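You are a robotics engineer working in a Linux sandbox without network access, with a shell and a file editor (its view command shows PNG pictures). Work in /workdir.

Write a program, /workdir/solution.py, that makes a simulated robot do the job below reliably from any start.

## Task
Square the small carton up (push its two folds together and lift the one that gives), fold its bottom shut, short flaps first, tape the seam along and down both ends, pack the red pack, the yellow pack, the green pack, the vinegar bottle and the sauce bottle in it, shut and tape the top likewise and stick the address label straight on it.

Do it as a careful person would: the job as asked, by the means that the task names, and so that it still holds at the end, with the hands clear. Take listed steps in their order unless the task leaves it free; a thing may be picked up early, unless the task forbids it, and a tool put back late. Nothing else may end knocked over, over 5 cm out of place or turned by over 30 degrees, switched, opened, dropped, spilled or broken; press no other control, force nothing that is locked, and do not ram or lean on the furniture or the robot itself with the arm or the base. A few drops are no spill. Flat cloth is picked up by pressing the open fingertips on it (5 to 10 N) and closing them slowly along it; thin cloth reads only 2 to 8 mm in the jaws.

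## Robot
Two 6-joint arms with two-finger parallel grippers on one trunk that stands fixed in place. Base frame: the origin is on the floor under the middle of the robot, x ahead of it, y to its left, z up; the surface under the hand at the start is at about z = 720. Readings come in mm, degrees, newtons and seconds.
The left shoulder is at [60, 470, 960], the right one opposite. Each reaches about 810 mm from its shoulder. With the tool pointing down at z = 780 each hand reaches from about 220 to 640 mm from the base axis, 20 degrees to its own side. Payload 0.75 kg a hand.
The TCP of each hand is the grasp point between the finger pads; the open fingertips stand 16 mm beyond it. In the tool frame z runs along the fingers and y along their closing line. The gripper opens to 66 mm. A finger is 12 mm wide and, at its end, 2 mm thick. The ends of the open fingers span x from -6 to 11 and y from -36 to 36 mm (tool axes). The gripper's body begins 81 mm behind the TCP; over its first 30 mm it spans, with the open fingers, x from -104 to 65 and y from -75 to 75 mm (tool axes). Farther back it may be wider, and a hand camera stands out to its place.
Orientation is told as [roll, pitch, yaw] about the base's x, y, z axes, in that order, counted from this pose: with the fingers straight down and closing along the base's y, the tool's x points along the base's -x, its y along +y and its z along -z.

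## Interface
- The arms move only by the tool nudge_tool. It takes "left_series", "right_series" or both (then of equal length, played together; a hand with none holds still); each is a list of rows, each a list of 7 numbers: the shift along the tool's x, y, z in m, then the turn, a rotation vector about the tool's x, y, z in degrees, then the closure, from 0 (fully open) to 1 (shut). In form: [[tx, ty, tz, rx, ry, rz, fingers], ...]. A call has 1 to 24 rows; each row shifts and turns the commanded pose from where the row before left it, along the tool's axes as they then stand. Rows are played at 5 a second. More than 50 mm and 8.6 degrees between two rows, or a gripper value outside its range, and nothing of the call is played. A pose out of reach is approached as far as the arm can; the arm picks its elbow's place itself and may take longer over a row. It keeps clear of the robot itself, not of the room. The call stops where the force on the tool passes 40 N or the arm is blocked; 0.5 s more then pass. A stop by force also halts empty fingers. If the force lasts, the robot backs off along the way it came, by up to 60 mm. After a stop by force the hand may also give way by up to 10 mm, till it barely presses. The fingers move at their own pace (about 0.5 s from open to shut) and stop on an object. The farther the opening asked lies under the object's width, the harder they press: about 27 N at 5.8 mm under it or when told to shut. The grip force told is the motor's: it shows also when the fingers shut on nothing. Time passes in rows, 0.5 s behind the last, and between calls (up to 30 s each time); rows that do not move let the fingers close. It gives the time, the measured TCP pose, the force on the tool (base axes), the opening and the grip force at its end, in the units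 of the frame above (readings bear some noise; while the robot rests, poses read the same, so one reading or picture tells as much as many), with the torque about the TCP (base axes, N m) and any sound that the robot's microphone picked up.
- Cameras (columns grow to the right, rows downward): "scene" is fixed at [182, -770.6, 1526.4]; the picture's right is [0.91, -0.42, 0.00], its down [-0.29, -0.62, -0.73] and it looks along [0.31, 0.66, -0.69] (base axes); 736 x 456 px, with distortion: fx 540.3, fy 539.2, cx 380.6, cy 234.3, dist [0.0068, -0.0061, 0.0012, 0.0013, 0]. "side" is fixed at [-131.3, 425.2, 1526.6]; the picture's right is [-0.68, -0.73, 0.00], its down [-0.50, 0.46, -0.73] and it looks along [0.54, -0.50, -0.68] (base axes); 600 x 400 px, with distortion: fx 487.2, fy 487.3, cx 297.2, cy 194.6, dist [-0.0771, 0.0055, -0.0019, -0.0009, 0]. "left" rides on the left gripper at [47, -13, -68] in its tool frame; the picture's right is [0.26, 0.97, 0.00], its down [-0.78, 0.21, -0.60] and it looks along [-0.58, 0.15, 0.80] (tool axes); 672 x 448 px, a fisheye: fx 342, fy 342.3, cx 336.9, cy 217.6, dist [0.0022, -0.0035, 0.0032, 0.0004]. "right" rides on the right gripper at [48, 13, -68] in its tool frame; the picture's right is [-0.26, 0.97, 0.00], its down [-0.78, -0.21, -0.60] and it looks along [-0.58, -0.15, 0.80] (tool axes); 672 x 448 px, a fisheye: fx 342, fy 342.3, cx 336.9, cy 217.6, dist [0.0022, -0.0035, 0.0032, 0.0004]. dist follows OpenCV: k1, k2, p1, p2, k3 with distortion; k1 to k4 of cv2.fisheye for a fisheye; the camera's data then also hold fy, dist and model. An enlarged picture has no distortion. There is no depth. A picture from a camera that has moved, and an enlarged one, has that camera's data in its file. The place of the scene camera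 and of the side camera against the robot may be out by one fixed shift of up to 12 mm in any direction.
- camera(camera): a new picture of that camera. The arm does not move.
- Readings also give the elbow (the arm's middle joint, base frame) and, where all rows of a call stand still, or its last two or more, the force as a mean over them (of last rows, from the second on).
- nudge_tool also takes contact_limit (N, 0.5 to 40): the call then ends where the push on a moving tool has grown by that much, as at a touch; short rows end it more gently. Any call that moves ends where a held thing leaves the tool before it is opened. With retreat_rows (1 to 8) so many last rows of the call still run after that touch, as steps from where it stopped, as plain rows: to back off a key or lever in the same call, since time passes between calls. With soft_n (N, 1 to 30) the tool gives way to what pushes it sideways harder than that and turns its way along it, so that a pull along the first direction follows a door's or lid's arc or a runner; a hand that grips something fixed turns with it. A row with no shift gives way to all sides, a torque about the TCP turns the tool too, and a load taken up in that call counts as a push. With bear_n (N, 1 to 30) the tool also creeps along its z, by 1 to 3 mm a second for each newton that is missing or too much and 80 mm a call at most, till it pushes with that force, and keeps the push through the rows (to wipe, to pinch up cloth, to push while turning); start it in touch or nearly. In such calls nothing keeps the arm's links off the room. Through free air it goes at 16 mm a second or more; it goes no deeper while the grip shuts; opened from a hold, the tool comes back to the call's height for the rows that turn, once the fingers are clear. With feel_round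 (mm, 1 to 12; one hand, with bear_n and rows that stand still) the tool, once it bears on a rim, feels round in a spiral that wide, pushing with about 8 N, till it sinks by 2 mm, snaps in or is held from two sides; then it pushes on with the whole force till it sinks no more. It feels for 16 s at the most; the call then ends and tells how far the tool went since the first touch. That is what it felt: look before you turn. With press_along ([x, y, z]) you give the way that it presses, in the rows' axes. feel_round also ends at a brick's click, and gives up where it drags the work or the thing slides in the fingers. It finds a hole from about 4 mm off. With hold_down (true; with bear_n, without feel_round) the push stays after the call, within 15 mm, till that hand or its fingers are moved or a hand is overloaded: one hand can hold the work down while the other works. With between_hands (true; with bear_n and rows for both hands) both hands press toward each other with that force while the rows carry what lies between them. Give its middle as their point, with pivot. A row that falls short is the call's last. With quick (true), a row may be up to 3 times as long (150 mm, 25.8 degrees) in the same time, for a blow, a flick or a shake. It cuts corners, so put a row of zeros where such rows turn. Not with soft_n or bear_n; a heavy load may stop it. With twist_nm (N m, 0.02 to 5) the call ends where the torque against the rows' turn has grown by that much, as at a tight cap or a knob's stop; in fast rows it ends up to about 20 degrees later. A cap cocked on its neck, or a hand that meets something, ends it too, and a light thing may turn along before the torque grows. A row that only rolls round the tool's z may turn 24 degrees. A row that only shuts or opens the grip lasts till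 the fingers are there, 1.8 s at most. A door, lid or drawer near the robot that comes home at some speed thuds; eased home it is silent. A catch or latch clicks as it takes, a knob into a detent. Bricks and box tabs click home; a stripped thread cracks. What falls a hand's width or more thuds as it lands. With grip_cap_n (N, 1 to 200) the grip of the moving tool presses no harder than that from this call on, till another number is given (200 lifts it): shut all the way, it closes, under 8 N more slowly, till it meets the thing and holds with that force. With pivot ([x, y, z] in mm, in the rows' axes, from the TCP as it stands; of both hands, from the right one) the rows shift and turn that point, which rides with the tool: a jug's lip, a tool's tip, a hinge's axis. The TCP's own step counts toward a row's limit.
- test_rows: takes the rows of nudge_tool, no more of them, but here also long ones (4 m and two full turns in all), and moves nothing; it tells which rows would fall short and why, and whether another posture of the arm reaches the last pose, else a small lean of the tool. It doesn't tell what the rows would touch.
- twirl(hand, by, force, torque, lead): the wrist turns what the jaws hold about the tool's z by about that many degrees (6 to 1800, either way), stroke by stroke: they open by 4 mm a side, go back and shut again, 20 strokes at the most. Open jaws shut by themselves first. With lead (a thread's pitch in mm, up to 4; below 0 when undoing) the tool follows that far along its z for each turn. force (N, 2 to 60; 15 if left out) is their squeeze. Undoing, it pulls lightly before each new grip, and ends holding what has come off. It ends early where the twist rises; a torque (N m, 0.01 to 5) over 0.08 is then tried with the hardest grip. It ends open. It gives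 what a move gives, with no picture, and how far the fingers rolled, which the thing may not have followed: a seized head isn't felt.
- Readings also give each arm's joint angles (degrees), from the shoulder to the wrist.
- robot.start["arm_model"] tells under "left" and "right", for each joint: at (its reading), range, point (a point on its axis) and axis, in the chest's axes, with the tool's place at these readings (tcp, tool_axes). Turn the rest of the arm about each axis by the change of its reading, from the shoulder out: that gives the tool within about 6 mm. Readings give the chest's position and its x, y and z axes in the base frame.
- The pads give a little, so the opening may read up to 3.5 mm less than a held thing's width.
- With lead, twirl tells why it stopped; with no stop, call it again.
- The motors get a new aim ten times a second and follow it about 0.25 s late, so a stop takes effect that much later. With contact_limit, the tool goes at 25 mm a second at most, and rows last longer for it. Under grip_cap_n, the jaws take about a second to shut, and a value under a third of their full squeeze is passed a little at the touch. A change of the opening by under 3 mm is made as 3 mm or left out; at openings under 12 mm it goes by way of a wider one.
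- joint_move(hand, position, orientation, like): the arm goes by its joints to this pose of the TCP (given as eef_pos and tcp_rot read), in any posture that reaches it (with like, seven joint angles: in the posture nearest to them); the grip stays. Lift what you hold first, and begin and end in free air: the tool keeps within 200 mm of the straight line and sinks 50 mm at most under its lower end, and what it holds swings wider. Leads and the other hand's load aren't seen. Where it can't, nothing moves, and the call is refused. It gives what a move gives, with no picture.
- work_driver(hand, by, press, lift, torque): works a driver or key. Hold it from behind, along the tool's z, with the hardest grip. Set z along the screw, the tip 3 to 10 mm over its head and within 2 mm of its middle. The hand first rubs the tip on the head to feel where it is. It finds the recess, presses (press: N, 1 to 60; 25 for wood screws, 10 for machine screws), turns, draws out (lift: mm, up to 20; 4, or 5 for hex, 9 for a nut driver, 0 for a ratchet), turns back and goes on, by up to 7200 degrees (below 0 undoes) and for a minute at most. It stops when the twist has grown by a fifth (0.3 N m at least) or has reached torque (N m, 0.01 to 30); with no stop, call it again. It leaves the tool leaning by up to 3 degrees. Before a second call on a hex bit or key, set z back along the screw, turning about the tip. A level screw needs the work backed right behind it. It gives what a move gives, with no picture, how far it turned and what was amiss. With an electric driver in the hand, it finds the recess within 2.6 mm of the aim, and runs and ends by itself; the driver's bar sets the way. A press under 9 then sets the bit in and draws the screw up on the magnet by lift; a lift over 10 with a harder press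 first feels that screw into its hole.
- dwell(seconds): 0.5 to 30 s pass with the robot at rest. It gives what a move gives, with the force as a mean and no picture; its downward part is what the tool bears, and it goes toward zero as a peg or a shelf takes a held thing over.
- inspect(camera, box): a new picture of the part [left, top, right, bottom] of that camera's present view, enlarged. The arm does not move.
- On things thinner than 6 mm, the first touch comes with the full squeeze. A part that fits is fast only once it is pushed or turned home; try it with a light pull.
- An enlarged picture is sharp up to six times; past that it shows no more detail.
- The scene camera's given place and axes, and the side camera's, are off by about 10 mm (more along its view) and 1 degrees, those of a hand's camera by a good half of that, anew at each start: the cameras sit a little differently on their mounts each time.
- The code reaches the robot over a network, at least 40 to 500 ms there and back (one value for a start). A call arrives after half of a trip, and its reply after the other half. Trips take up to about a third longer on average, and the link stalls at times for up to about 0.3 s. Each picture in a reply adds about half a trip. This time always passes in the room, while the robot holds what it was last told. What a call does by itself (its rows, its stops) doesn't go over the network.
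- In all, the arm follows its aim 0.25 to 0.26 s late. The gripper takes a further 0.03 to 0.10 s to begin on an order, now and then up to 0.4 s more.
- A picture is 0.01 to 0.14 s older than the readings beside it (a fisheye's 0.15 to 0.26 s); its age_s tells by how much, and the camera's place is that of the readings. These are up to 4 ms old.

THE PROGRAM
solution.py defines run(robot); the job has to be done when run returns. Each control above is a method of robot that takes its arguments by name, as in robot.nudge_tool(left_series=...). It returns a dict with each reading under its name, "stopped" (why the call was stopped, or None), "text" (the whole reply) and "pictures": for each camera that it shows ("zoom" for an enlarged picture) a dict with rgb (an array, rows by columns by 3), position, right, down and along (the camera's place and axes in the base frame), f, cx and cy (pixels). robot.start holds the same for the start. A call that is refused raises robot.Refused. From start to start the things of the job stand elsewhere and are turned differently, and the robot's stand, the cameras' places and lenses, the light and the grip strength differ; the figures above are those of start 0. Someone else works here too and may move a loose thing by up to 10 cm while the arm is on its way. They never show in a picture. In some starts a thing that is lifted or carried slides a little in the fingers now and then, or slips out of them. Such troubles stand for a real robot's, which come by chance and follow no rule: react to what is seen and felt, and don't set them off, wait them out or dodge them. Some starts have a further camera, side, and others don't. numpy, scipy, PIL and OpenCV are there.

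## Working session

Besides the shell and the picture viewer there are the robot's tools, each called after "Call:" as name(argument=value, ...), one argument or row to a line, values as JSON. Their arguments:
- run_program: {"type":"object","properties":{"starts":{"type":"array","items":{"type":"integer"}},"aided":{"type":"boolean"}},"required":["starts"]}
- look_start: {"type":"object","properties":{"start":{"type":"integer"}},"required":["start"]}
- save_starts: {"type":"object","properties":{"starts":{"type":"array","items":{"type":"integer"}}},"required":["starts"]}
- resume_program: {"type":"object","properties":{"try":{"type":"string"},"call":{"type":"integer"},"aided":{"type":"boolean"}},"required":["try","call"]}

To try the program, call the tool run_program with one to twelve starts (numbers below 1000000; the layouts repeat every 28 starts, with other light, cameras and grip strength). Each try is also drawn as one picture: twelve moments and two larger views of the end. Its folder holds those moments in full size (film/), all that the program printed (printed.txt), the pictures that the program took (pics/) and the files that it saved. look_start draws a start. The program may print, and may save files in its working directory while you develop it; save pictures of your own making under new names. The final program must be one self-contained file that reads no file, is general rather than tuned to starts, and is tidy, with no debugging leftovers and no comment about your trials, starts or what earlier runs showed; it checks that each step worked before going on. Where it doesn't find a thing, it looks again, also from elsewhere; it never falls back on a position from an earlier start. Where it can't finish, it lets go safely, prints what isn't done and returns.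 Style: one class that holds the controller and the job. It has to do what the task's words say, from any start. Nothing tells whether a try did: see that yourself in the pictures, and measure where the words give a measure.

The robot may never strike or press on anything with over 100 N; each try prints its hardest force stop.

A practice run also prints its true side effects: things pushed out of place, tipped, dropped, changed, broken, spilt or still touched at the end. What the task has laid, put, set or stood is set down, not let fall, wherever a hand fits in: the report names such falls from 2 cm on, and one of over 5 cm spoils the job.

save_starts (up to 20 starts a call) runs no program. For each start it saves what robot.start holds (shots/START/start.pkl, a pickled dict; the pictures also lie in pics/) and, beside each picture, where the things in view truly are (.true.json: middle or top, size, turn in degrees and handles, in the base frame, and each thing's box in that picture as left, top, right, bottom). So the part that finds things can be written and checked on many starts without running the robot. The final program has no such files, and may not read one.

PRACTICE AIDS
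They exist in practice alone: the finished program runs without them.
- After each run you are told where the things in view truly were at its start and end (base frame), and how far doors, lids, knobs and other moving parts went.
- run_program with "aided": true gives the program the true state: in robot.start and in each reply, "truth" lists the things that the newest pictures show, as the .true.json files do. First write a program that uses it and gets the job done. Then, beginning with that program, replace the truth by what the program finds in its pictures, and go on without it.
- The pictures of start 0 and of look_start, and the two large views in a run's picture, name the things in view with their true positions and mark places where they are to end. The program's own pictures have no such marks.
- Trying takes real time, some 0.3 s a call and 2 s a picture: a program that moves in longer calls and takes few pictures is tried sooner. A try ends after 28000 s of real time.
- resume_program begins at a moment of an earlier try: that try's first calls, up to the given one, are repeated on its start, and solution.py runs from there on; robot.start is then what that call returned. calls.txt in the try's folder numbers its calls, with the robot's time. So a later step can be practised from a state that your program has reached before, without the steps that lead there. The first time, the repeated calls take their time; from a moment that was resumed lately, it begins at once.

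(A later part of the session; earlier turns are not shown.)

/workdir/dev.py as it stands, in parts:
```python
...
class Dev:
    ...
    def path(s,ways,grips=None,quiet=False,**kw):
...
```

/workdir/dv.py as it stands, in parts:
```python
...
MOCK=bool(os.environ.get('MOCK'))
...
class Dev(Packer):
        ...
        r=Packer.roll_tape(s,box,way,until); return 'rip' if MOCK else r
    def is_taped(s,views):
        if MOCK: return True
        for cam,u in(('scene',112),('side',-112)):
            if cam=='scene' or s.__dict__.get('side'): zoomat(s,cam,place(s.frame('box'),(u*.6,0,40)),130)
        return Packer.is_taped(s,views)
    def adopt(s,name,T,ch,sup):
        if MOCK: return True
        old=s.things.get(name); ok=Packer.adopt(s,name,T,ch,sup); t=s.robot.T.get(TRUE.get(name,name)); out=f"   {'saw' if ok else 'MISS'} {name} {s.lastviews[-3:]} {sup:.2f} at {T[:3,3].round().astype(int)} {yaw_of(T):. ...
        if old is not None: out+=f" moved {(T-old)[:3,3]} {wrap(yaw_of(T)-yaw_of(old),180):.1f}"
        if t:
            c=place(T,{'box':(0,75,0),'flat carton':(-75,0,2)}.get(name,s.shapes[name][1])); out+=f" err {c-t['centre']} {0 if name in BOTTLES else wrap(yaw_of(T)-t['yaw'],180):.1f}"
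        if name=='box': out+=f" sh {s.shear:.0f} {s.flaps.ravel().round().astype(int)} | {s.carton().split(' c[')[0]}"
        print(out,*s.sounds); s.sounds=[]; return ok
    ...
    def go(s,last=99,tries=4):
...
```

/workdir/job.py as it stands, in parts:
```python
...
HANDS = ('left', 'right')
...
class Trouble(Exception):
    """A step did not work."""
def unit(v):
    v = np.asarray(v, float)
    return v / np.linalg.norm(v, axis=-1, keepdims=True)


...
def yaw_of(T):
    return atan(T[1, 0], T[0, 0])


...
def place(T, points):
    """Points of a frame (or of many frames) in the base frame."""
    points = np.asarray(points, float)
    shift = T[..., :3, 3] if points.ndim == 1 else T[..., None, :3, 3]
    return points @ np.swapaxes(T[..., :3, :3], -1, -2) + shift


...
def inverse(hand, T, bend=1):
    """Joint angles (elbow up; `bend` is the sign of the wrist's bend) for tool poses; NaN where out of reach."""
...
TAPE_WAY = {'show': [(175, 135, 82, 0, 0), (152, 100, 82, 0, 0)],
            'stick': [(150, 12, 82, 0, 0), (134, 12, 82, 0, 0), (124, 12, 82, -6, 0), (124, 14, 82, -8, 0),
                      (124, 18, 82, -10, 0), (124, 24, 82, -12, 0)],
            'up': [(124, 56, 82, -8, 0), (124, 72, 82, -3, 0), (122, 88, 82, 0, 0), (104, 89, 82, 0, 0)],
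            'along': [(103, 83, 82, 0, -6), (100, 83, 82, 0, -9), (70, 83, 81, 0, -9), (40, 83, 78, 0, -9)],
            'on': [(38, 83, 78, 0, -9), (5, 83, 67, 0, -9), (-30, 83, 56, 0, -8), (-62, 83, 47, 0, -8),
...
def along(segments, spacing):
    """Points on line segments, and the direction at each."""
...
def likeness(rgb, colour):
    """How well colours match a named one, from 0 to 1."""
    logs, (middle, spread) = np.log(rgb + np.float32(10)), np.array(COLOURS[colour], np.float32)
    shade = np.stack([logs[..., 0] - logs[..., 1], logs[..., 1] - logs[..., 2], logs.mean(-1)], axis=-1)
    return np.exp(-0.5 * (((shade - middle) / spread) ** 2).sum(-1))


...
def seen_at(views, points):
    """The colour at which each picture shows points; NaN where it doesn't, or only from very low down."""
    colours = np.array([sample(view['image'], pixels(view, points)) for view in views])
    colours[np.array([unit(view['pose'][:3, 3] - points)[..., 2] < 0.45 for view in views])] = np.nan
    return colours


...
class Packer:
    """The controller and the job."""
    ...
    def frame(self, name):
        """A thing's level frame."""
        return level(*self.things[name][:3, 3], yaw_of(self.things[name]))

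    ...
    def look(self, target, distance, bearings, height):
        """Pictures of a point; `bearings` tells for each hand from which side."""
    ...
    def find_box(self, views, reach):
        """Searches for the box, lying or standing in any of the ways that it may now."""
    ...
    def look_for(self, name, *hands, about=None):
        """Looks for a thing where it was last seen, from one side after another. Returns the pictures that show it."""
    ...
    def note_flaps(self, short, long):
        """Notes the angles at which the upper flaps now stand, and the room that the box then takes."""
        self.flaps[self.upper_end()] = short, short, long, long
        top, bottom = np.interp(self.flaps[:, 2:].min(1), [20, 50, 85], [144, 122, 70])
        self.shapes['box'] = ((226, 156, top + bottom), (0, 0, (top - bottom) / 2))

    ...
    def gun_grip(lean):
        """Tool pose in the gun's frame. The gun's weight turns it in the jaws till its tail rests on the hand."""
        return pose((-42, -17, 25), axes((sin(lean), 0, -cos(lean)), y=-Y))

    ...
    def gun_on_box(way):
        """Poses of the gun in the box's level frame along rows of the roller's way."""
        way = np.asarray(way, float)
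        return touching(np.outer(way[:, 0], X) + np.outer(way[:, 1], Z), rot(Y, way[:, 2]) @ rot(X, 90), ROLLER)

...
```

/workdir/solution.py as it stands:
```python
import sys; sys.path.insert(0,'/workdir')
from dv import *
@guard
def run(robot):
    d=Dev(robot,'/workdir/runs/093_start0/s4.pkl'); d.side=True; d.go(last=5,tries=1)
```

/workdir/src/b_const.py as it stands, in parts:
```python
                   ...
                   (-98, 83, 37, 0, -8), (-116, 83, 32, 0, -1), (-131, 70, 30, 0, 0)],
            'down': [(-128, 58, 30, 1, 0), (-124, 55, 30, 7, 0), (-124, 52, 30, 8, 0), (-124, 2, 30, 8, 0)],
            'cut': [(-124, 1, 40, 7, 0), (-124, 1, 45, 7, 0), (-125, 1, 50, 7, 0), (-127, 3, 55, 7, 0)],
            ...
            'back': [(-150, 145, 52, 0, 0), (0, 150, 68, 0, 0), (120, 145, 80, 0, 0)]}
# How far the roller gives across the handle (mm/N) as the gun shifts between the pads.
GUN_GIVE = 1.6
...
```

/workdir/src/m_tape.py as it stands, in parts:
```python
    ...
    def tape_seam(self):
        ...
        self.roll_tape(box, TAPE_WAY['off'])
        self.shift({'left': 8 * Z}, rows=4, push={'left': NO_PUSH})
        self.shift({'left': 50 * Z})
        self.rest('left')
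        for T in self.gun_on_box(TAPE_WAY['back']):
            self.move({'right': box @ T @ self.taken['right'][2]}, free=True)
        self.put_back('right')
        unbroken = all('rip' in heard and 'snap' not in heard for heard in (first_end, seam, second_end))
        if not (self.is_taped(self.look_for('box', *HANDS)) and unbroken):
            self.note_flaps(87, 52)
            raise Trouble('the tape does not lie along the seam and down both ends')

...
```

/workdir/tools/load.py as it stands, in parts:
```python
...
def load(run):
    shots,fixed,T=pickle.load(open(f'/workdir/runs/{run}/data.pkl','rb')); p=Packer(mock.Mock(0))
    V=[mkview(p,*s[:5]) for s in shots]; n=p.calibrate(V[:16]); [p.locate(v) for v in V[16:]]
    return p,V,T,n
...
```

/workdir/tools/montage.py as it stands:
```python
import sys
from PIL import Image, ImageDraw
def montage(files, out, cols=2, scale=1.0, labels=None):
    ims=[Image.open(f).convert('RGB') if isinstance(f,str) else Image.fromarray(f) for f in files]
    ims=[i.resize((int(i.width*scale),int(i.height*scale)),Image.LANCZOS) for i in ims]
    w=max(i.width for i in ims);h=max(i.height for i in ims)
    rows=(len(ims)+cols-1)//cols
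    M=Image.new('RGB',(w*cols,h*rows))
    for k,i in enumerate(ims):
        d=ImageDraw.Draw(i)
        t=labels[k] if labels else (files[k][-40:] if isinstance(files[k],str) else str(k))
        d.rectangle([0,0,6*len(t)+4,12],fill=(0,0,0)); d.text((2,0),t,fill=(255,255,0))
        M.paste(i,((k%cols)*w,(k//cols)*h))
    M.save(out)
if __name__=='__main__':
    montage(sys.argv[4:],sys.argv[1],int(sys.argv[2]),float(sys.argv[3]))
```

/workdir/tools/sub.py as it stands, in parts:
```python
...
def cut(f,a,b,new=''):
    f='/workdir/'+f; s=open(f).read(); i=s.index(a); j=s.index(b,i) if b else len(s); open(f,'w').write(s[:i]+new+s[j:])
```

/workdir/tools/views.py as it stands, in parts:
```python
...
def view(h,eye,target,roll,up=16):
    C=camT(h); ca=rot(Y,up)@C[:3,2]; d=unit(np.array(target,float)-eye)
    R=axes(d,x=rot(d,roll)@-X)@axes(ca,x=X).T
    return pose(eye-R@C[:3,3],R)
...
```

View /workdir/view/m.png

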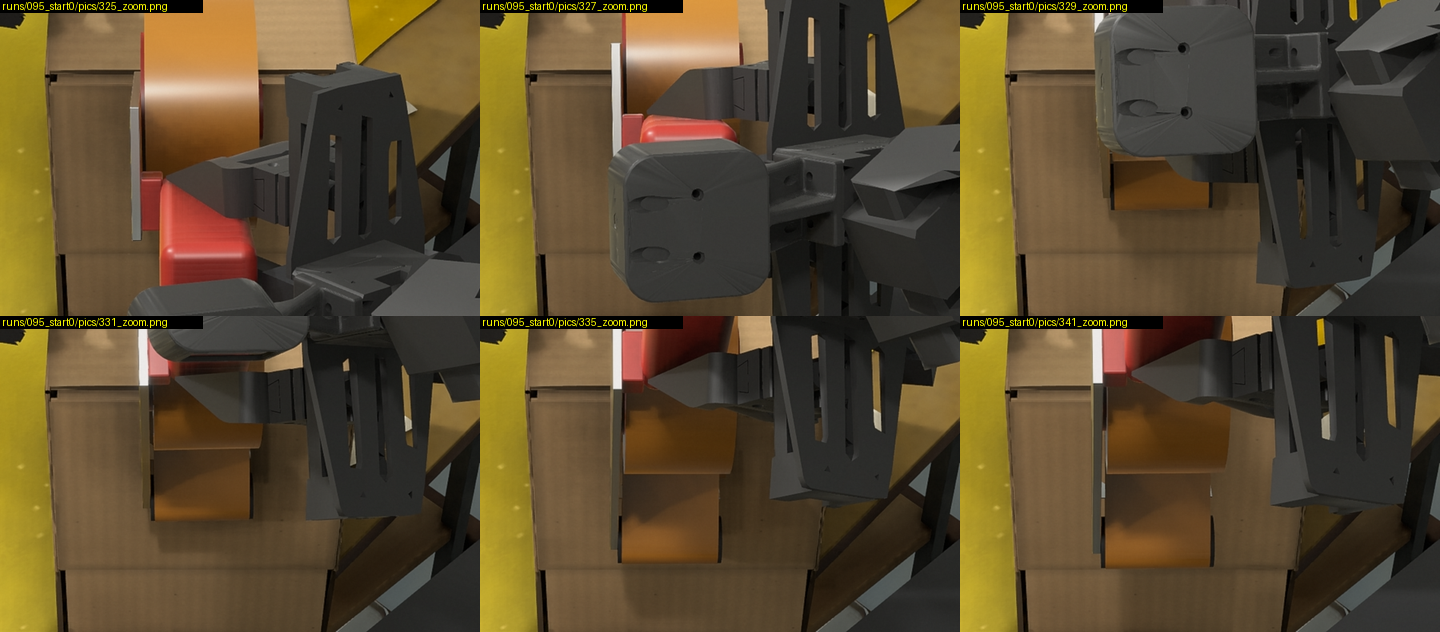

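```bash
cd /workdir; cat tools/sol; cat mock.py | head -50; cat > /tmp/t.py <<'E'
import sys; sys.path.insert(0,'/workdir')
from dv import *
p=Packer.__new__(Packer); p.__dict__.update(pickle.load(open('/workdir/runs/093_start0/s4.pkl','rb')))
F=p.frame('box'); print(F[:3,3],yaw_of(F))
way=sum(TAPE_WAY.values(),[]); G=F@p.gun_on_box(way)@p.gun_grip(52)
for w,q in zip(way,inverse('right',G)): print(w,q.round())
E
python3 /tmp/t.py
```

```text
#!/bin/bash
# usage: tools/sol < body   (dev solution with header)
cd /workdir; python3 build.py; (echo "import sys; sys.path.insert(0,'/workdir')"; echo "from dv import *"; cat) > solution.py; python3 -m py_compile solution.py job.py dv.py
"""Kinematic stand-in for the robot (dev only)."""
import pickle,sys,copy,os
sys.path.insert(0,'/workdir')
from job import *
class Refused(Exception): pass
class Mock:
    Refused=Refused
    def __init__(s,start=0,truth=None):
        s.start=pickle.load(open(f'/workdir/shots/{start}/start.pkl','rb')); s.t=0; s.calls=0; s.pics=0
        sys.path.insert(0,'/workdir/tools'); import layout
        s.truth=list((truth or layout.truth(start)).values()); s.start['truth']=s.truth
        s.aim={h:pose(s.start[h+'_eef_pos'],Rotation.from_euler('xyz',s.start[h+'_tcp_rot'],degrees=True).as_matrix()*[-1,1,-1]) for h in HANDS}; s.w={h:66. for h in HANDS}
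    def reply(s):
        r=dict(stopped=None,text='',t=s.t,truth=s.truth); s.calls+=1
        for h in HANDS:
            q=inverse(h,s.aim[h]); q=q+sag(h,q); T=forward(h,q)
            r.update({h+'_eef_pos':T[:3,3].round(1).tolist(),h+'_tcp_rot':Rotation.from_matrix(T[:3,:3]*[-1,1,-1]).as_euler('xyz',degrees=True).round(1).tolist(),h+'_force':[0,0,0],h+'_moment':[0,0,0],h+'_width':s.w[h],h+'_gripper_force':0,h+'_joint angles':np.insert(q,2,0).round(1).tolist()})
        return r
    def nudge_tool(s,**k):
        n=set()
        for h in HANDS:
            for row in k.get(h+'_series',[]):
                assert length(np.array(row[:3]))<=.05 and length(np.array(row[3:6]))<=8.6 and 0<=row[6]<=1,row
                s.aim[h]=s.aim[h]@pose(np.array(row[:3])*1000,rot(row[3:6])); s.w[h]=66*(1-row[6]); n.add(len(k[h+'_series']))
        assert len(n)==1 and 1<=max(n)<=24,n
        s.t+=.5+.2*max(n); return s.reply()
    def dwell(s,seconds): s.t+=seconds; return s.reply()
    def camera(s,camera): s.pics+=1; return dict(stopped=None,text='',pictures={camera:copy.deepcopy(s.start['pictures'][camera])},truth=s.truth)
    def inspect(s,camera,box): s.pics+=1; return dict(stopped=None,text='',pictures={'zoom':copy.deepcopy(s.start['pictures'][camera])},truth=s.truth)
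if __name__=='__main__':
    os.environ['MOCK']='1'
    import runpy; os.makedirs('/tmp/mock',exist_ok=True); os.chdir('/tmp/mock'); os.environ['MOCK']='1'
    for a in sys.argv[1:] or ['0']:
        os.makedirs('/tmp/mock/'+a,exist_ok=True); os.chdir('/tmp/mock/'+a); m=Mock(int(a)); runpy.run_path('/workdir/solution.py')['run'](m); sys.stdout=sys.__stdout__; print('start',a,'calls',m.calls,'pics',m.pics,'t',round(m.t))
[ 372.8 -104.5  863.1] -43.128696590888914
(175, 135, 82, 0, 0) [ 26.   8.  64.   7.  70. -24.]
(152, 100, 82, 0, 0) [ 29.   5.  76.   5.  61. -21.]
(150, 12, 82, 0, 0) [ 29.   4.  93.   7.  44. -23.]
(134, 12, 82, 0, 0) [ 32.   3.  94.   4.  44. -20.]
(124, 12, 82, -6, 0) [ 33.   3.  95.   3.  44. -18.]
(124, 14, 82, -8, 0) [ 33.   3.  94.   3.  44. -18.]
(124, 18, 82, -10, 0) [ 33.   3.  94.   3.  45. -18.]
(124, 24, 82, -12, 0) [ 33.   3.  93.   3.  46. -18.]
(124, 56, 82, -8, 0) [ 33.   2.  87.   3.  52. -17.]
(124, 72, 82, -3, 0) [ 33.   3.  84.   3.  55. -17.]
(122, 88, 82, 0, 0) [ 34.   3.  81.   2.  58. -17.]
(104, 89, 82, 0, 0) [ 36.   2.  81.   0.  58. -13.]
(103, 83, 82, 0, -6) [ 36.   2.  83.   0.  57. -13.]
(100, 83, 82, 0, -9) [ 37.   2.  83.  -0.  57. -13.]
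(70, 83, 81, 0, -9) [43.  1. 84. -5. 57. -6.]
(40, 83, 78, 0, -9) [ 50.   1.  84. -14.  58.   3.]
(38, 83, 78, 0, -9) [ 50.   1.  84. -14.  58.   3.]
(5, 83, 67, 0, -9) [ 65.   4.  83. -33.  63.  17.]
(-30, 83, 56, 0, -8) [ 78.  12.  77. -46.  73.  26.]
(-62, 83, 47, 0, -8) [ 86.  21.  69. -54.  82.  28.]
(-98, 83, 37, 0, -8) [ 93.  34.  55. -62.  91.  25.]
(-116, 83, 32, 0, -1) [ 95.  42.  45. -65.  96.  21.]
(-131, 70, 30, 0, 0) [ 97.  48.  39. -67.  98.  20.]
(-128, 58, 30, 1, 0) [ 97.  47.  43. -67.  97.  23.]
(-124, 55, 30, 7, 0) [ 96.  46.  46. -66.  96.  24.]
(-124, 52, 30, 8, 0) [ 96.  46.  46. -66.  96.  25.]
(-124, 2, 30, 8, 0) [ 96.  48.  53. -66.  93.  32.]
(-124, 1, 40, 7, 0) [ 94.  38.  62. -60.  86.  36.]
(-124, 1, 45, 7, 0) [ 92.  34.  66. -57.  83.  38.]
(-125, 1, 50, 7, 0) [ 90.  30.  69. -54.  79.  39.]
(-127, 3, 55, 7, 0) [ 88.  26.  72. -50.  75.  39.]
(-142, 8, 48, 0, 0) [ 92.  34.  62. -54.  83.  37.]
(-150, 70, 50, 0, 0) [ 92.  34.  49. -53.  90.  27.]
(-150, 145, 52, 0, 0) [nan nan nan nan nan nan]
(0, 150, 68, 0, 0) [ 65.   7.  66. -29.  75.  10.]
(120, 145, 80, 0, 0) [ 36.   5.  67.  -1.  69. -15.]
```

```bash
cd /workdir; cat tools/sub.py; python3 - <<'E'
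import sys; sys.path.insert(0,'tools')
from sub import *
cut('src/b_const.py',"            'down': [","# How far the roller gives","""            'down': [(-128, 58, 30, 1, 0), (-124, 55, 30, 7, 0), (-124, 52, 30, 8, 0), (-124, 6, 30, 8, 0)],
            'cut': [(-124, 8, 38, 7, 0), (-124, 10, 46, 7, 0), (-124, 12, 52, 8, 0), (-125, 12, 58, 9, 0)],
            'off': [(-142, 14, 52, 0, 0), (-146, 70, 54, 0, 0), (-136, 116, 62, 0, 0)],
            'back': [(0, 130, 72, 0, 0), (120, 140, 80, 0, 0)]}
""")
E
sed -n 30,44p src/b_const.py
tools/sol <<'E'
@guard
def run(robot): Dev(robot,'/workdir/runs/093_start0/s4.pkl').go(last=5,tries=1)
E
```

```text
def sub(f,a,b,n=1):
    f='/workdir/'+f; s=open(f).read(); assert s.count(a)>=1,(f,a); open(f,'w').write(s.replace(a,b) if n==0 else s.replace(a,b,n))
def cut(f,a,b,new=''):
    f='/workdir/'+f; s=open(f).read(); i=s.index(a); j=s.index(b,i) if b else len(s); open(f,'w').write(s[:i]+new+s[j:])
# The roller's way round the box, part by part: u, z, the handle's slope, and the push along u and z.
TAPE_WAY = {'show': [(175, 135, 82, 0, 0), (152, 100, 82, 0, 0)],
            'stick': [(150, 12, 82, 0, 0), (134, 12, 82, 0, 0), (124, 12, 82, -6, 0), (124, 14, 82, -8, 0),
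                      (124, 18, 82, -10, 0), (124, 24, 82, -12, 0)],
            'up': [(124, 56, 82, -8, 0), (124, 72, 82, -3, 0), (122, 88, 82, 0, 0), (104, 89, 82, 0, 0)],
            'along': [(103, 83, 82, 0, -6), (100, 83, 82, 0, -9), (70, 83, 81, 0, -9), (40, 83, 78, 0, -9)],
            'on': [(38, 83, 78, 0, -9), (5, 83, 67, 0, -9), (-30, 83, 56, 0, -8), (-62, 83, 47, 0, -8),
                   (-98, 83, 37, 0, -8), (-116, 83, 32, 0, -1), (-131, 70, 30, 0, 0)],
            'down': [(-128, 58, 30, 1, 0), (-124, 55, 30, 7, 0), (-124, 52, 30, 8, 0), (-124, 6, 30, 8, 0)],
            'cut': [(-124, 8, 38, 7, 0), (-124, 10, 46, 7, 0), (-124, 12, 52, 8, 0), (-125, 12, 58, 9, 0)],
            'off': [(-142, 14, 52, 0, 0), (-146, 70, 54, 0, 0), (-136, 116, 62, 0, 0)],
            'back': [(0, 130, 72, 0, 0), (120, 140, 80, 0, 0)]}
# How far the roller gives across the handle (mm/N) as the gun shifts between the pads.
GUN_GIVE = 1.6
```

Call:
resume_program(
  try="093_start0",
  call=223,
  aided=true,
)

```text
start 0: the program ran to its end; ended at 617 s after 93 calls; force stops 0; side effects: none; picture: runs/099_start0/film.png
truly, at the start (base frame, mm): small carton middle [460.0, -76.0, 722.0], turned -87.0 degrees; red pack middle [355.0, 174.0, 782.0], turned -14.0 degrees; small carton inside top [398.0, -80.0, 798.0], turned -87.0 degrees; yellow pack middle [370.0, 247.0, 782.0], turned -11.0 degrees; green pack middle [384.0, 321.0, 782.0], turned -8.0 degrees; vinegar bottle middle [454.0, 185.0, 772.0], turned -11.0 degrees; sauce bottle middle [472.0, 274.0, 772.0], turned -11.0 degrees; address label middle [460.0, -409.0, 795.0], turned -84.0 degrees; small carton left bottom flap middle [356.0, -47.0, 728.0], turned to 0.0 degrees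 (shut 90.0, open 0.0); small carton front bottom flap middle [354.0, -82.0, 722.0], turned to 0.0 degrees (shut 90.0, open 0.0); small carton back bottom flap middle [363.0, -232.0, 731.0], turned to 0.0 degrees (shut 90.0, open 0.0); small carton left wall middle [458.0, -41.0, 728.0], turned to 2.0 degrees (shut 90.0, open 0.0); small carton right bottom flap middle [369.0, -267.0, 724.0], turned to -0.0 degrees (shut 90.0, open 0.0); sampler tray middle [409.0, 240.0, 727.0], turned -11.0 degrees; small carton back wall middle [469.0, -226.0, 731.0], turned to 178.0 degrees (shut 90.0, open 0.0); small carton left top flap middle [560.0, -35.0, 728.0], turned to 0.0 degrees (shut 90.0, open 0.0)
truly, at the end (base frame, mm): small carton middle [316.0, -157.0, 864.0], turned -43.0 degrees; red pack middle [355.0, 174.0, 782.0], turned -14.0 degrees; small carton inside top [369.0, -101.0, 926.0], turned -43.0 degrees; yellow pack middle [370.0, 247.0, 782.0], turned -11.0 degrees; green pack middle [384.0, 321.0, 782.0], turned -8.0 degrees; vinegar bottle middle [454.0, 185.0, 772.0], turned -11.0 degrees; sauce bottle middle [472.0, 274.0, 772.0], turned -11.0 degrees; address label middle [460.0, -409.0, 795.0], turned -84.0 degrees; small carton right bottom flap middle [423.0, -151.0, 928.0], turned to 90.0 degrees (shut 90.0, open 0.0); small carton left bottom flap middle [315.0, -51.0, 928.0], turned to 90.0 degrees (shut 90.0, open 0.0); small carton back bottom flap middle [395.0, -73.0, 932.0], turned to 90.3 degrees (shut 90.0, open 0.0); small carton front bottom flap middle [342.0, -129.0, 932.0], turned to 90.2 degrees (shut 90.0, open 0.0); small carton right wall middle [451.0, -177.0, 864.0], turned to 89.8 degrees (shut 90.0, open 0.0); small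 carton back wall middle [421.0, -45.0, 864.0], turned to 90.2 degrees (shut 90.0, open 0.0); small carton left wall middle [287.0, -25.0, 864.0], turned to 89.8 degrees (shut 90.0, open 0.0); small carton right top flap middle [451.0, -177.0, 762.0], turned to -0.0 degrees (shut 90.0, open 0.0)
truly, parts that move: small carton left bottom flap turns from 90 (shut) to 0 (open) degrees: 0 at the start, 0 to 90 on the way, 90 at the end; small carton front bottom flap turns from 90 (shut) to 0 (open) degrees: 0 at the start, 0 to 90.3 on the way, 90.2 at the end; small carton back bottom flap turns from 90 (shut) to 0 (open) degrees: 0 at the start, 0 to 90.3 on the way, 90.3 at the end; small carton left wall turns from 90 (shut) to 0 (open) degrees: 2 at the start, 2 to 90.1 on the way, 89.8 at the end; small carton right bottom flap turns from 90 (shut) to 0 (open) degrees: -0 at the start, -0 to 90 on the way, 90 at the end; small carton back wall turns from 90 (shut) to 0 (open) degrees: 178 at the start, 89.9 to 178 on the way, 90.2 at the end; small carton left top flap turns from 90 (shut) to 0 (open) degrees: 0 at the start, 0 to 0 on the way, 0 at the end; small carton right wall turns from 90 (shut) to 0 (open) degrees: 90.1 at the start, 89.8 to 90.1 on the way, 89.8 at the end
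```

```bash
cd /workdir; tail -16 runs/099_start0/log.txt | cut -c1-170; python3 tools/montage.py view/m.png 2 0.7 runs/099_start0/pics/*_zoom.png
```

```text
      275 [-98  83  37   0  -8] -2 roller [-106.7    0.2   76.8] F [ 5 -3  1] w 22.0 | 316, -157, 864] -43 90 heard: rip
      276 [-116   83   32    0   -1] -2 roller [-120.6   -0.    82.9] F [ 7 -5 -6] w 21.6 | 316, -157, 864] -43 90
      277 [-131   70   30    0    0] 0 roller [-131.9   -0.8   73.2] F [ 7 -6 -6] w 21.6 | 316, -157, 864] -43 90
      278 [-128   58   30    1    0] 0 roller [-129.5   -0.2   54.4] F [-11   8  -3] w 21.6 | 316, -157, 864] -43 90
      279 [-124   55   30    7    0] 2 roller [-117.7    0.    58.1] F [-14   8  -3] w 23.2 | 316, -157, 864] -43 90 heard: rip
      280 [-124   52   30    8    0] 3 roller [-117.3   -0.1   57.7] F [-17   7  -4] w 23.2 | 316, -157, 864] -43 90
      281 [-124    6   30    8    0] 4 roller [-117.1   -0.8   12.9] F [-11   2  -2] w 23.2 | 316, -157, 864] -43 90 heard: rip
      282 [-124    8   38    7    0] 5 roller [-114.7   -2.8   12.8] F [-13   6  -4] w 23.2 | 316, -157, 864] -43 90
      283 [-124   10   46    7    0] 4 roller [-113.9   -2.6   17.7] F [-13   6  -3] w 23.2 | 316, -157, 864] -43 90 heard: snap
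      284 [-142   14   52    0    0] 0 roller [-141.5    1.2   13. ] F [-2  2 -5] w 23.2 | 316, -157, 864] -43 90
      285 [-146   70   54    0    0] 0 roller [-145.2   -0.5   67.1] F [ 2 -4 -6] w 22.4 | 316, -157, 864] -43 90
      286 [-136  116   62    0    0] 0 roller [-133.8    1.5  115.1] F [-2  1 -6] w 22.0 | 316, -157, 864] -43 90
      305 down r e[ 1.9  0.4 -4.1] F[-4  2 -5] | lbf:90 lw:90 rw:90 c[316, -157, 864] -43 90
   saw box [313, 314] 0.24 at [ 374 -103  865] -43 moved [ 4.4 -0.6  0.7] 0.2 err [ 6.4 -0.6  1.4] -0.2 sh -2 [-4  0 -2  0 90 90 90 90] | bbf:90 fbf:90 lbf:90 lw:90 rbf:9
taped [np.float64(1.0), np.float64(1.0)]
== end call 316 t 612 cpu 6
```

View /workdir/view/m.png

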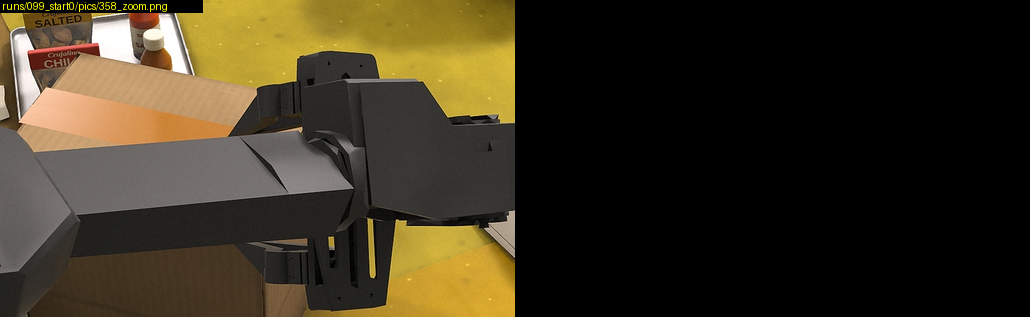

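```bash
cd /workdir; python3 tools/montage.py view/m.png 2 1 $(ls runs/099_start0/pics/*_left.png | tail -1) $(ls runs/099_start0/pics/*_right.png | tail -1)
```

```text
(no output)
```

View /workdir/view/m.png

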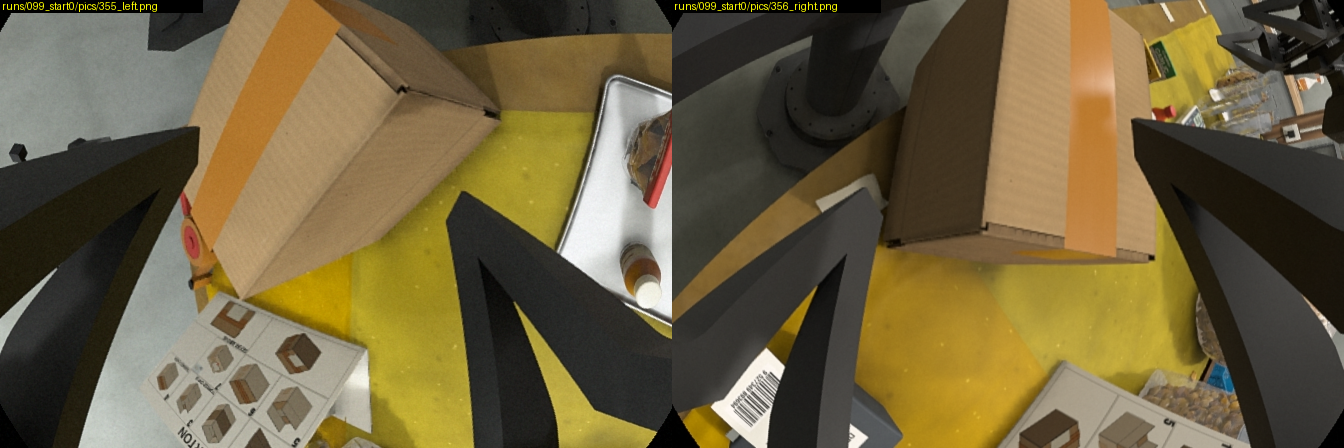

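```bash
cd /workdir; cat src/c_optics.py src/e_models.py; sed -n '/def view_of/,$p' src/m_sight.py | sed -n '1,200p' | awk '/def calibrate/{skip=1} /def look|def photos|def view_of|def viewpoint/{skip=0} !skip'
```

```text
def pixels(view, points):
    """Where points of the base frame appear in a picture."""
    p = (np.asarray(points, float) - view['pose'][:3, 3]) @ view['pose'][:3, :3]
    k = view['dist']
    if view['model'] == 'fisheye':
        r = np.maximum(length(p[..., :2]), 1e-9)
        t = np.arctan2(r, p[..., 2])
        xy = p[..., :2] * (t * np.polyval([*k[::-1], 1], t * t) / r)[..., None]
    else:
        xy = p[..., :2] / np.maximum(p[..., 2:], 1)
        x, y, r2 = xy[..., 0], xy[..., 1], np.minimum((xy * xy).sum(-1), 1.5)
        xy = (xy * np.polyval([k[4], k[1], k[0], 1], r2)[..., None]
              + np.stack([2 * k[2] * x * y + k[3] * (r2 + 2 * x * x), k[2] * (r2 + 2 * y * y) + 2 * k[3] * x * y], -1))
    return xy * view['focal'] + view['centre']


def sight_lines(view, uv):
    """Unit vectors in the camera's frame through pixels of a fisheye picture."""
    xy = (np.asarray(uv, float) - view['centre']) / view['focal']
    t = r = np.maximum(length(xy), 1e-9)
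    for _ in range(4):
        t = r / np.polyval([*view['dist'][::-1], 1], t * t)
    return np.concatenate([xy * (np.sin(t) / r)[..., None], np.cos(t)[..., None]], axis=-1)


def features(view):
    grey = cv2.createCLAHE(2.0, (6, 4)).apply(cv2.cvtColor(view['rgb'], cv2.COLOR_RGB2GRAY))
    keys, looks = cv2.SIFT_create(2500, contrastThreshold=0.015).detectAndCompute(grey, None)
    if len(keys) < 2:
        return np.zeros((2, 2)), np.zeros((2, 128), np.float32)
    return np.array([k.pt for k in keys]) - 0.25, np.sqrt(looks / np.maximum(looks.sum(1, keepdims=True), 1))


def matches(first, second):
    """Pixels of two pictures that look alike, and like no others."""
    likeness = first[1] @ second[1].T
    rows, best = np.arange(len(likeness)), likeness.argmax(1)
    mutual, top = likeness.argmax(0)[best] == rows, likeness[rows, best]
    likeness[rows, best] = 0
    good = mutual & (1 - top < 0.55 * (1 - likeness.max(1)))
    return first[0][good], second[0][best[good]]


def sample(image, uv):
    """Colours at pixel places of any shape; NaN outside the picture."""
    flat = uv.reshape(-1, 2).astype(np.float32)
    flat = np.concatenate([flat, np.zeros((-len(flat) % 1000, 2), np.float32)]).reshape(-1, 1000, 2)
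    values = cv2.remap(image, flat, None, cv2.INTER_LINEAR, borderValue=(np.nan,) * 4)
    return values.reshape(-1, *image.shape[2:])[:uv.size // 2].reshape(uv.shape[:-1] + image.shape[2:])


def along(segments, spacing):
    """Points on line segments, and the direction at each."""
    points, ways = [], []
    for a, b in np.asarray(segments, float):
        n = max(1, round(length(b - a) / spacing))
        points.append(a + np.outer((np.arange(n) + 0.5) / n, b - a))
        ways.append(np.tile(unit(b - a), (n, 1)))
    return np.concatenate(points), np.concatenate(ways)


def cross_sections(view, image, points, ways, reach):
    """An image sampled every half pixel across model edges; also the edges' pixels and normals."""
    uv = pixels(view, points)
    way = unit(pixels(view, points + ways) - uv + 1e-9)
    normal = way[:, ::-1] * [1, -1]
    spots = uv[:, None] + np.arange(-reach, reach + 0.1, 0.5)[:, None] * normal[:, None]
    return np.mean([sample(image, spots + k * way[:, None]) for k in (-1.5, 0, 1.5)], axis=0), uv, normal


def peaks(strength):
    """Offset from the middle (pixels) and height of each row's highest peak."""
    k = np.clip(strength.argmax(1), 1, strength.shape[1] - 2)
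    a, b, c = (strength[np.arange(len(k)), k + i] for i in (-1, 0, 1))
    fine = np.clip((a - c) / np.minimum(2 * (a - 2 * b + c), -1e-9), -1, 1)
    return (k + fine - (strength.shape[1] - 1) / 2) / 2, b


def cuboid(x, y, z):
    return np.array(list(itertools.product(x, y, z)), float)


def turned(x, y, *rings):
    """Corners of a round body with rings (radius, height) about an upright axis."""
    return np.array([(x + r * cos(a), y + r * sin(a), z) for r, z in rings for a in range(0, 360, 20)])


# Middle and spread of each colour, as log(red / green), log(green / blue) and log brightness.
COLOURS = {'card': ((0.19, 0.34, 4.9), (0.10, 0.13, 0.7)), 'red': ((0.82, 0.12, 4.7), (0.25, 0.16, 0.7)),
           'yellow': ((0.13, 1.0, 5.25), (0.13, 0.45, 0.45)), 'green': ((-0.5, 0.45, 4.6), (0.2, 0.2, 0.7)),
           'white': ((0, 0.02, 5.5), (0.08, 0.1, 0.5)), 'grey': ((0, 0.02, 5.1), (0.07, 0.1, 0.5)),
           'dark': ((-0.1, -0.05, 4.1), (0.12, 0.16, 0.5)), 'tape': ((0.42, 0.8, 4.7), (0.13, 0.3, 0.7)),
           'vinegar': ((0.6, 0.85, 4.3), (0.16, 0.3, 0.6)), 'sauce': ((1.0, 0.65, 4.3), (0.2, 0.3, 0.6))}
# What each thing looks like: convex parts, each a colour and its corners in the thing's frame.
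MODELS = {**{name: [(name.split()[0], cuboid((-35.2, 35.2), (-2.8, 2.8), (93, 112)))] for name in PACKS},
          **{name: [(cap, turned(0, 0, (10.3, 78), (10.3, 92))),
                    (name.split()[0], turned(0, 0, (15.6, 48), (15.6, 59), (10, 74)))]
             for name, cap in zip(BOTTLES, ('white', 'red'))},
          'tray': [('grey', cuboid((-100, 100), (-125, 125), (9, 14)))],
          'card': [('grey', cuboid((0, 70), (-215, 215), (0, 2)))],
          'flat carton': [('card', cuboid((-183, 183), (-143.5, 143.5), (6, 12)))],
          'label': [('white', cuboid((-38.2, 38.2), (-57.2, 57.2), (-0.3, 0.3))),
                    ('dark', cuboid((-58.7, 58.7), (-23, 83), (-73.5, -2)))],
          'gun': [('red', cuboid((-148, -21), (-27.2, -6.8), (15, 42.5))),
                  ('red', turned(40, 8, (35.8, 51), (35.8, 53))), ('tape', turned(40, 8, (54.4, 4.5), (54.4, 51))),
                  ('tape', turned(140.5, -49.5, (13.5, 4.5), (13.5, 51)))]}
# The height of each thing's frame over the table, the turns at which it is sought, the support that its outline needs,
# and what goes with it.
STANDS_AT = {**dict.fromkeys(PACKS + BOTTLES, 6), 'label': 75}
YAWS = {**dict.fromkeys(PACKS + ('tray',), np.arange(0, 180, 5)), **dict.fromkeys(BOTTLES, [0]),
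        **dict.fromkeys(('gun', 'label'), np.arange(-180, 180, 5)),
        'flat carton': np.arange(-140, -39, 3), 'card': np.arange(-24, 31, 3)}
ALIKE_AT = {**dict.fromkeys(PACKS + ('tray',), 180), **dict.fromkeys(BOTTLES, 1)}
LEAST_SUPPORT = {**dict.fromkeys(PACKS, 0.18), **dict.fromkeys(BOTTLES, 0.11), 'tray': 0.25, 'card': 0.12,
                 'flat carton': 0.26, 'label': 0.25, 'gun': 0.14, 'box': 0.1}
LOOKERS = {'flat carton': HANDS, 'box': HANDS, 'gun': ['right'], 'label': ['right']}
ATTACHED = {'label': ('feeder', (0, 28, -75)), 'card': ('card top', (0, 0, 0))}


def box_model(shear, flaps):
    """Walls and flaps of the box. `flaps` holds the folding angles at the top and at the bottom, short flaps first."""
    corners = np.array([(-110, 75, 0), (110, 75, 0), (110, -75, 0), (-110, -75, 0)], float)
    corners[:, :2] += np.outer([-1, -1, 1, 1], [75 * sin(shear), 75 - 75 * cos(shear)])
    parts = []
    for k, (a, b) in enumerate(corners[[(3, 0), (1, 2), (0, 1), (2, 3)], :]):
        wall, half, hinge = pose((a + b) / 2, axes(Z, x=b - a)), length(b - a) / 2, 64 if k < 2 else 68
        parts.append(place(wall, cuboid((-half, half), (-1.5, 1.5), (-hinge, hinge))))
        for up, angles in zip((1, -1), flaps):
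            flap = wall @ pose(up * hinge * Z, rot(X, up * angles[k]))
            parts.append(place(flap, cuboid((4 - half, half - 4), (-1.5, 1.5), (0, 75 * up))))
    return [('card', part) for part in parts]


def likeness(rgb, colour):
    """How well colours match a named one, from 0 to 1."""
    logs, (middle, spread) = np.log(rgb + np.float32(10)), np.array(COLOURS[colour], np.float32)
    shade = np.stack([logs[..., 0] - logs[..., 1], logs[..., 1] - logs[..., 2], logs.mean(-1)], axis=-1)
    return np.exp(-0.5 * (((shade - middle) / spread) ** 2).sum(-1))


def past_fingers(view):
    """A hand's picture with NaN where its own fingers are."""
    mask, points = np.zeros(view['rgb'].shape[:2], np.uint8), finger_points(view['opening'])
    for finger in np.split(points[np.argsort(points[:, 1])], 2):
        cv2.fillConvexPoly(mask, cv2.convexHull(pixels(view, place(view['tool'], finger)).astype(np.int32)), 1)
    return np.where(cv2.dilate(mask, np.ones((11, 11), np.uint8))[..., None], np.nan, view['rgb']).astype(np.float32)


def seen_at(views, points):
    """The colour at which each picture shows points; NaN where it doesn't, or only from very low down."""
    colours = np.array([sample(view['image'], pixels(view, points)) for view in views])
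    colours[np.array([unit(view['pose'][:3, 3] - points)[..., 2] < 0.45 for view in views])] = np.nan
    return colours


def vote(values):
    """Mean over the pictures that show a place; it counts for less where few do."""
    return np.nansum(values, axis=0) / (np.sum(~np.isnan(values), axis=0) + 0.3)


def candidates(views, model, height, middle, reach, yaws, count=4):
    """Level poses within a reach (x, y) of a place where a model's tops have their colours and their rims do not."""
    corners = np.concatenate([part for _, part in model])
    radius = length(corners[:, :2]).max()
    step = np.clip(radius / 40, 2, 4)
    rim, n = int(3 + radius / step / 8), int(radius / step * 1.13 + 5)
    x, y = (c + step * np.arange(-n - r // step, n + r // step + 1) for c, r in zip(middle, reach))
    scores = np.zeros((len(yaws), len(x), len(y)), np.float32)
    for colour, part in model:
        top = part[:, 2].max() - min(np.ptp(part[:, 2]) / 2, 3 if len(part) < 40 else 99)
        points = np.stack(np.meshgrid(x, y, [height + top], indexing='ij'), axis=-1)[:, :, 0]
        match = vote(likeness(seen_at(views, points), colour)).astype(np.float32)
        for score, yaw in zip(scores, yaws):
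            inside = np.zeros((2 * n + 1, 2 * n + 1), np.uint8)
            foot = (part @ rot(Z, yaw).T)[:, 1::-1] / step + n
            cv2.fillConvexPoly(inside, cv2.convexHull(foot.round().astype(np.int32)), 1)
            around = ndimage.binary_dilation(inside, iterations=rim) - inside.astype(float)
            score += cv2.filter2D(match, -1, inside / inside.sum() - around / around.sum())
    best, found = scores.max(0)[n:-n, n:-n], []
    for _ in range(count):
        i, j = np.unravel_index(best.argmax(), best.shape)
        found.append(level(x[i + n], y[j + n], height, yaws[scores[:, i + n, j + n].argmax()]))
        best[np.hypot(*np.ogrid[-i:best.shape[0] - i, -j:best.shape[1] - j]) * step < 20] = -1
    return np.array(found)


def outline(parts, eye):
    """Points in sight on the outlines of convex parts: for each its part, two corners and its share of the second."""
    hulls, rows, first = [ConvexHull(part) for part in parts], [], 0
    corners = np.concatenate(parts)
    spacing = np.clip(np.ptp(corners, axis=0).max() / 30, 3, 10)
    for k, hull in enumerate(hulls):
        facing = hull.equations @ [*eye, 1] > 0
        for face, opposite in zip(*np.nonzero(facing[:, None] & ~facing[hull.neighbors])):
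            a, b = first + np.delete(hull.simplices[face], opposite)
            n = round(length(corners[a] - corners[b]) / spacing + 0.2)
            rows += [(k, a, b, (i + 0.5) / n) for i in range(n)]
        first += len(hull.points)
    rows = np.array(rows).reshape(-1, 4)
    (part, a, b), share = rows[:, :3].T.astype(int), rows[:, 3:]
    rays = corners[a] + share * (corners[b] - corners[a]) - eye
    clear = np.ones(len(rays), bool)
    for hull in hulls:
        rate = rays @ hull.equations[:, :3].T + 1e-9
        cut = -(hull.equations @ [*eye, 1] + 0.5) / rate
        entry, leave = np.where(rate < 0, cut, 0).max(1), np.where(rate > 0, cut, 9).min(1)
        clear &= (entry > leave) | (entry > 1 - 3 / length(rays))
    return part[clear], a[clear], b[clear], share[clear]


def edge_evidence(view, model, changes, reach):
    """For points on a model's outline in a picture: how much each place across it looks like that outline, how far
    each of the changes to the corners moves it (pixels), and the pixels to the mm."""
    parts, eye = [part for _, part in model], view['pose'][:3, 3]
    part, a, b, share = outline(parts, eye)
    corners = np.concatenate(parts)
    points = corners[a] + share * (corners[b] - corners[a])
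    rgb, uv, normal = cross_sections(view, view['image'], points, unit(corners[b] - corners[a]), reach)
    flip = ((pixels(view, np.array([p.mean(0) for p in parts]))[part] - uv) * normal).sum(1) > 0
    rgb[flip], normal[flip] = rgb[flip, ::-1], -normal[flip]
    match = np.zeros(rgb.shape[:2])
    for k, (colour, _) in enumerate(model):
        match[part == k] = likeness(rgb[part == k], colour)
    slope = length(ndimage.gaussian_filter1d(rgb, 1.4, axis=1, order=1))
    inside, outside = (ndimage.shift(match, (0, k), order=0, mode='nearest') for k in (4, -4))
    evidence = np.nan_to_num(slope / (slope + 5) * (0.15 + 0.85 * inside) * (1 - 0.4 * outside))
    moved = points + changes[:, a] + share * (changes[:, b] - changes[:, a])
    effect = ((pixels(view, moved) - uv) * normal).sum(-1).T
    shown = ~np.isnan(slope[:, slope.shape[1] // 2])
    return evidence[shown], effect[shown], view['focal'][0] / length(points - eye)[shown]


def best_trial(evidence, effect):
    """The change of the numbers that brings most of an outline onto its evidence, by random search."""
    chance, state, middle = np.random.default_rng(0), np.zeros(effect.shape[1]), evidence.shape[1] // 2
    for size in (1.2, 1.2, 1, 0.7, 0.5, 0.3, 0.2):
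        moves = chance.normal(size=(900, len(state))) * (chance.random((900, len(state))) < 3 / len(state))
        trials = np.vstack([state, state + size * moves])
        spots = np.clip((2 * trials @ effect.T + middle + 0.5).astype(int), 0, 2 * middle)
        state = trials[(evidence[np.arange(len(evidence)), spots].mean(1) - 0.002 * (trials ** 2).sum(1)).argmax()]
    return state


def fit_outline(views, shape, spread):
    """Fits a model, shape(numbers), to pictures. The numbers lie about zero with the given spreads.

    Returns them, and how well the outline then stands out (0 to about 0.7).
    """
    def corners(numbers):
        return np.concatenate([part for _, part in shape(numbers)])

    steps = np.diag(spread)[np.flatnonzero(spread)]
    state = np.zeros(len(steps))
    for reach, width in ((48, 0), (14, 2), (8, 1.2), (6, 1), (6, 1)):
        now = state @ steps
        changes = np.array([corners(now + step / 20) for step in steps]) - corners(now)
        evidence, effect, scale = (np.concatenate(v) for v in
                                   zip(*[edge_evidence(view, shape(now), changes, reach) for view in views]))
        if len(evidence) < 8:
            return now, 0.0
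        if not width:
            broad = ndimage.maximum_filter1d(evidence, 3, axis=1)
            state = best_trial(ndimage.gaussian_filter1d(broad, 1 + 2 * scale.mean(), axis=1), 20 * effect)
            continue
        effect, width, step = 20 * effect, np.maximum(width * scale, 1.5), 0 * state
        miss, height = peaks(evidence * np.exp(-0.08 * (np.arange(-reach, reach + 0.1, 0.5) / width[:, None]) ** 2))
        for _ in range(4):
            weight = height ** 2 / (1 + ((miss - effect @ step) / width * 1.5) ** 2) / scale ** 2
            step = np.linalg.solve(effect.T * weight @ effect + np.eye(len(steps)), effect.T @ (weight * miss) - state)
        state = state + step
    return state @ steps, np.sum(height * np.exp(-0.5 * ((miss - effect @ step) / width) ** 2)) / (len(miss) + 15)


def best_views(views, points, count=5):
    """The pictures that show most of these points from near by."""
    shown = np.mean(~np.isnan(seen_at(views, points)[..., 0]), axis=1)
    worth = shown / [length(view['pose'][:3, 3] - points.mean(0)) for view in views]
    return [views[k] for k in np.argsort(-worth)[:count]]


def likeliest(fits, favour_first):
    """The best supported of some fits, with an edge for the one that was expected."""
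    return fits[np.argmax([fit[2] * (1.15 if favour_first and k == 0 else 1) for k, fit in enumerate(fits)])]


def near(A, B):
    distance, angle = gap(A, B)
    return distance < 14 and angle < 7
    def view_of(self, hand, picture):
        given = pose(picture['position'], axes(picture['along'], x=np.array(picture['right'])))
        view = {'rgb': picture['rgb'], 'hand': hand, 'model': picture['model'], 'dist': np.array(picture['dist']),
                'focal': np.array([picture['f'], picture['fy']]), 'centre': np.array([picture['cx'], picture['cy']]),
                'read': self.joints(hand) - self.zero[hand] - BACKLASH * self.sense[hand],
                'seat': inv(self.read_pose(hand)) @ given, 'opening': self.reply[hand + '_width']}
        self.seat[hand] = view['seat']
        view['image'] = past_fingers(self.locate(view))
        return view

    def locate(self, view, slack=0.0):
        """Gives a picture the pose that follows from the present calibration."""
        hand = view['hand']
        view['joints'] = view['read'] + self.zero[hand] + slack
        view['tool'] = forward(hand, view['joints'])
        view['pose'] = view['tool'] @ self.mount[hand] @ view['seat']
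        return view

    def viewpoint(self, hand, target, distance, bearing, height):
        """A posture from which a hand's camera sees a point past the fingers, from near the bearing and height asked."""
        tries = np.array(list(itertools.product((0, -20, 20, -40, 40, -70, 70), (0, 15, -12, 30), (1, 0.85, 1.2),
                                                range(-120, 121, 30))))
        turn, rise, far, roll = tries.T
        up = np.minimum(height + rise, 88)
        back = np.column_stack([cos(bearing + turn) * cos(up), sin(bearing + turn) * cos(up), sin(up)])
        camera = axes(-back, y=X) @ rot(Z, roll) @ rot(X, -14)
        q = inverse(hand, pose(target + distance * far[:, None] * back, camera) @ inv(self.mount[hand] @ self.seat[hand]))
        cost = np.abs(turn) / 2 + np.abs(rise) / 1.5 + 40 * np.abs(far - 1) + length(q - REST) / 12
        order = np.flatnonzero(joint_room(q[:, None]) > 8)
        order = order[np.argsort(cost[order])][:60]
        room = self.clearance({hand: q[order]}, self.obstacles()) if len(order) else np.zeros(1)
        if room.max() < 20:
            return None
        return q[order[np.argmax(room >= min(room.max(), 45))]]

    def look(self, target, distance, bearings, height):
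        """Pictures of a point; `bearings` tells for each hand from which side."""
        postures = {h: q for h, bearing in bearings.items()
                    for q in [self.viewpoint(h, target, distance, bearing, height)] if q is not None}
        if len(postures) > 1 and apart(*postures.values()) < 30:
            return [view for h in postures for view in self.look(target, distance, {h: bearings[h]}, height)]
        postures = {h: q for h, q in postures.items() if self.route({h: q}, self.obstacles())}
        if not postures:
            return []
        self.travel(postures, opening={h: OPENING for h in postures if not len(self.held[h])})
        return self.photos(*postures)
```

```bash
cd /workdir; python3 - <<'E'
import sys; sys.path.insert(0,'tools')
from sub import *
cut('src/m_tape.py',"        if not (self.is_taped(",None,'''        if not (self.is_taped() and unbroken):
            self.note_flaps(87, 52)
            raise Trouble('the tape does not lie along the seam and down both ends')

    def is_taped(self):
        """Looks at the box from both ends, for tape on the seam and on the upper 35 mm of each end."""
        yaw = yaw_of(self.things['box'])
        views = self.look(self.things['box'][:3, 3] + 30 * Z, 340, {'left': yaw + 180, 'right': yaw}, 42)
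        if len(views) < 2 or not self.find_box(views, (40, 40)):
            views += self.look_for('box', *HANDS)
        box, shares = self.frame('box'), []
        for way, normal in ((((-100, 0, 70), (100, 0, 70)), Z), (((-112, 0, 62), (-112, 0, 33)), -X),
                            (((112, 0, 62), (112, 0, 33)), X)):
            points = place(box, along([way], 4)[0])
            facing = [view for view in views if unit(view['pose'][:3, 3] - points[0]) @ box[:3, :3] @ normal > 0.15]
            match = likeness(seen_at(facing, points), 'tape') if facing else np.full((1, 1), np.nan)
            shares += list(np.fmax.reduce(match)[~np.isnan(match).all(0)] > 0.15) and [np.mean(np.fmax.reduce(match)[~np.isnan(match).all(0)] > 0.15)]
            self.tapenote(facing, box, way)
        print('taped',shares)
        return min(shares, default=0) > 0.7
''')
cut('dv.py',"    def is_taped(s,views):","    def adopt(","""    def is_taped(s): return True if MOCK else Packer.is_taped(s)
    def tapenote(s,facing,box,way):
        if facing and way[0][0]==way[1][0]:
            m=np.fmax.reduce(likeness(seen_at(facing,place(box,[(way[0][0],0,z) for z in range(66,-10,-4)])),'tape')); print('   tail',[v['n'] for v in facing],''.join('?' if np.isnan(x) else str(min(9,int(x*10))) for x in m))
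""")
E
tools/sol <<'E'
@guard
def run(robot): Dev(robot).go(tries=1)
E
```

```text
(no output)
```

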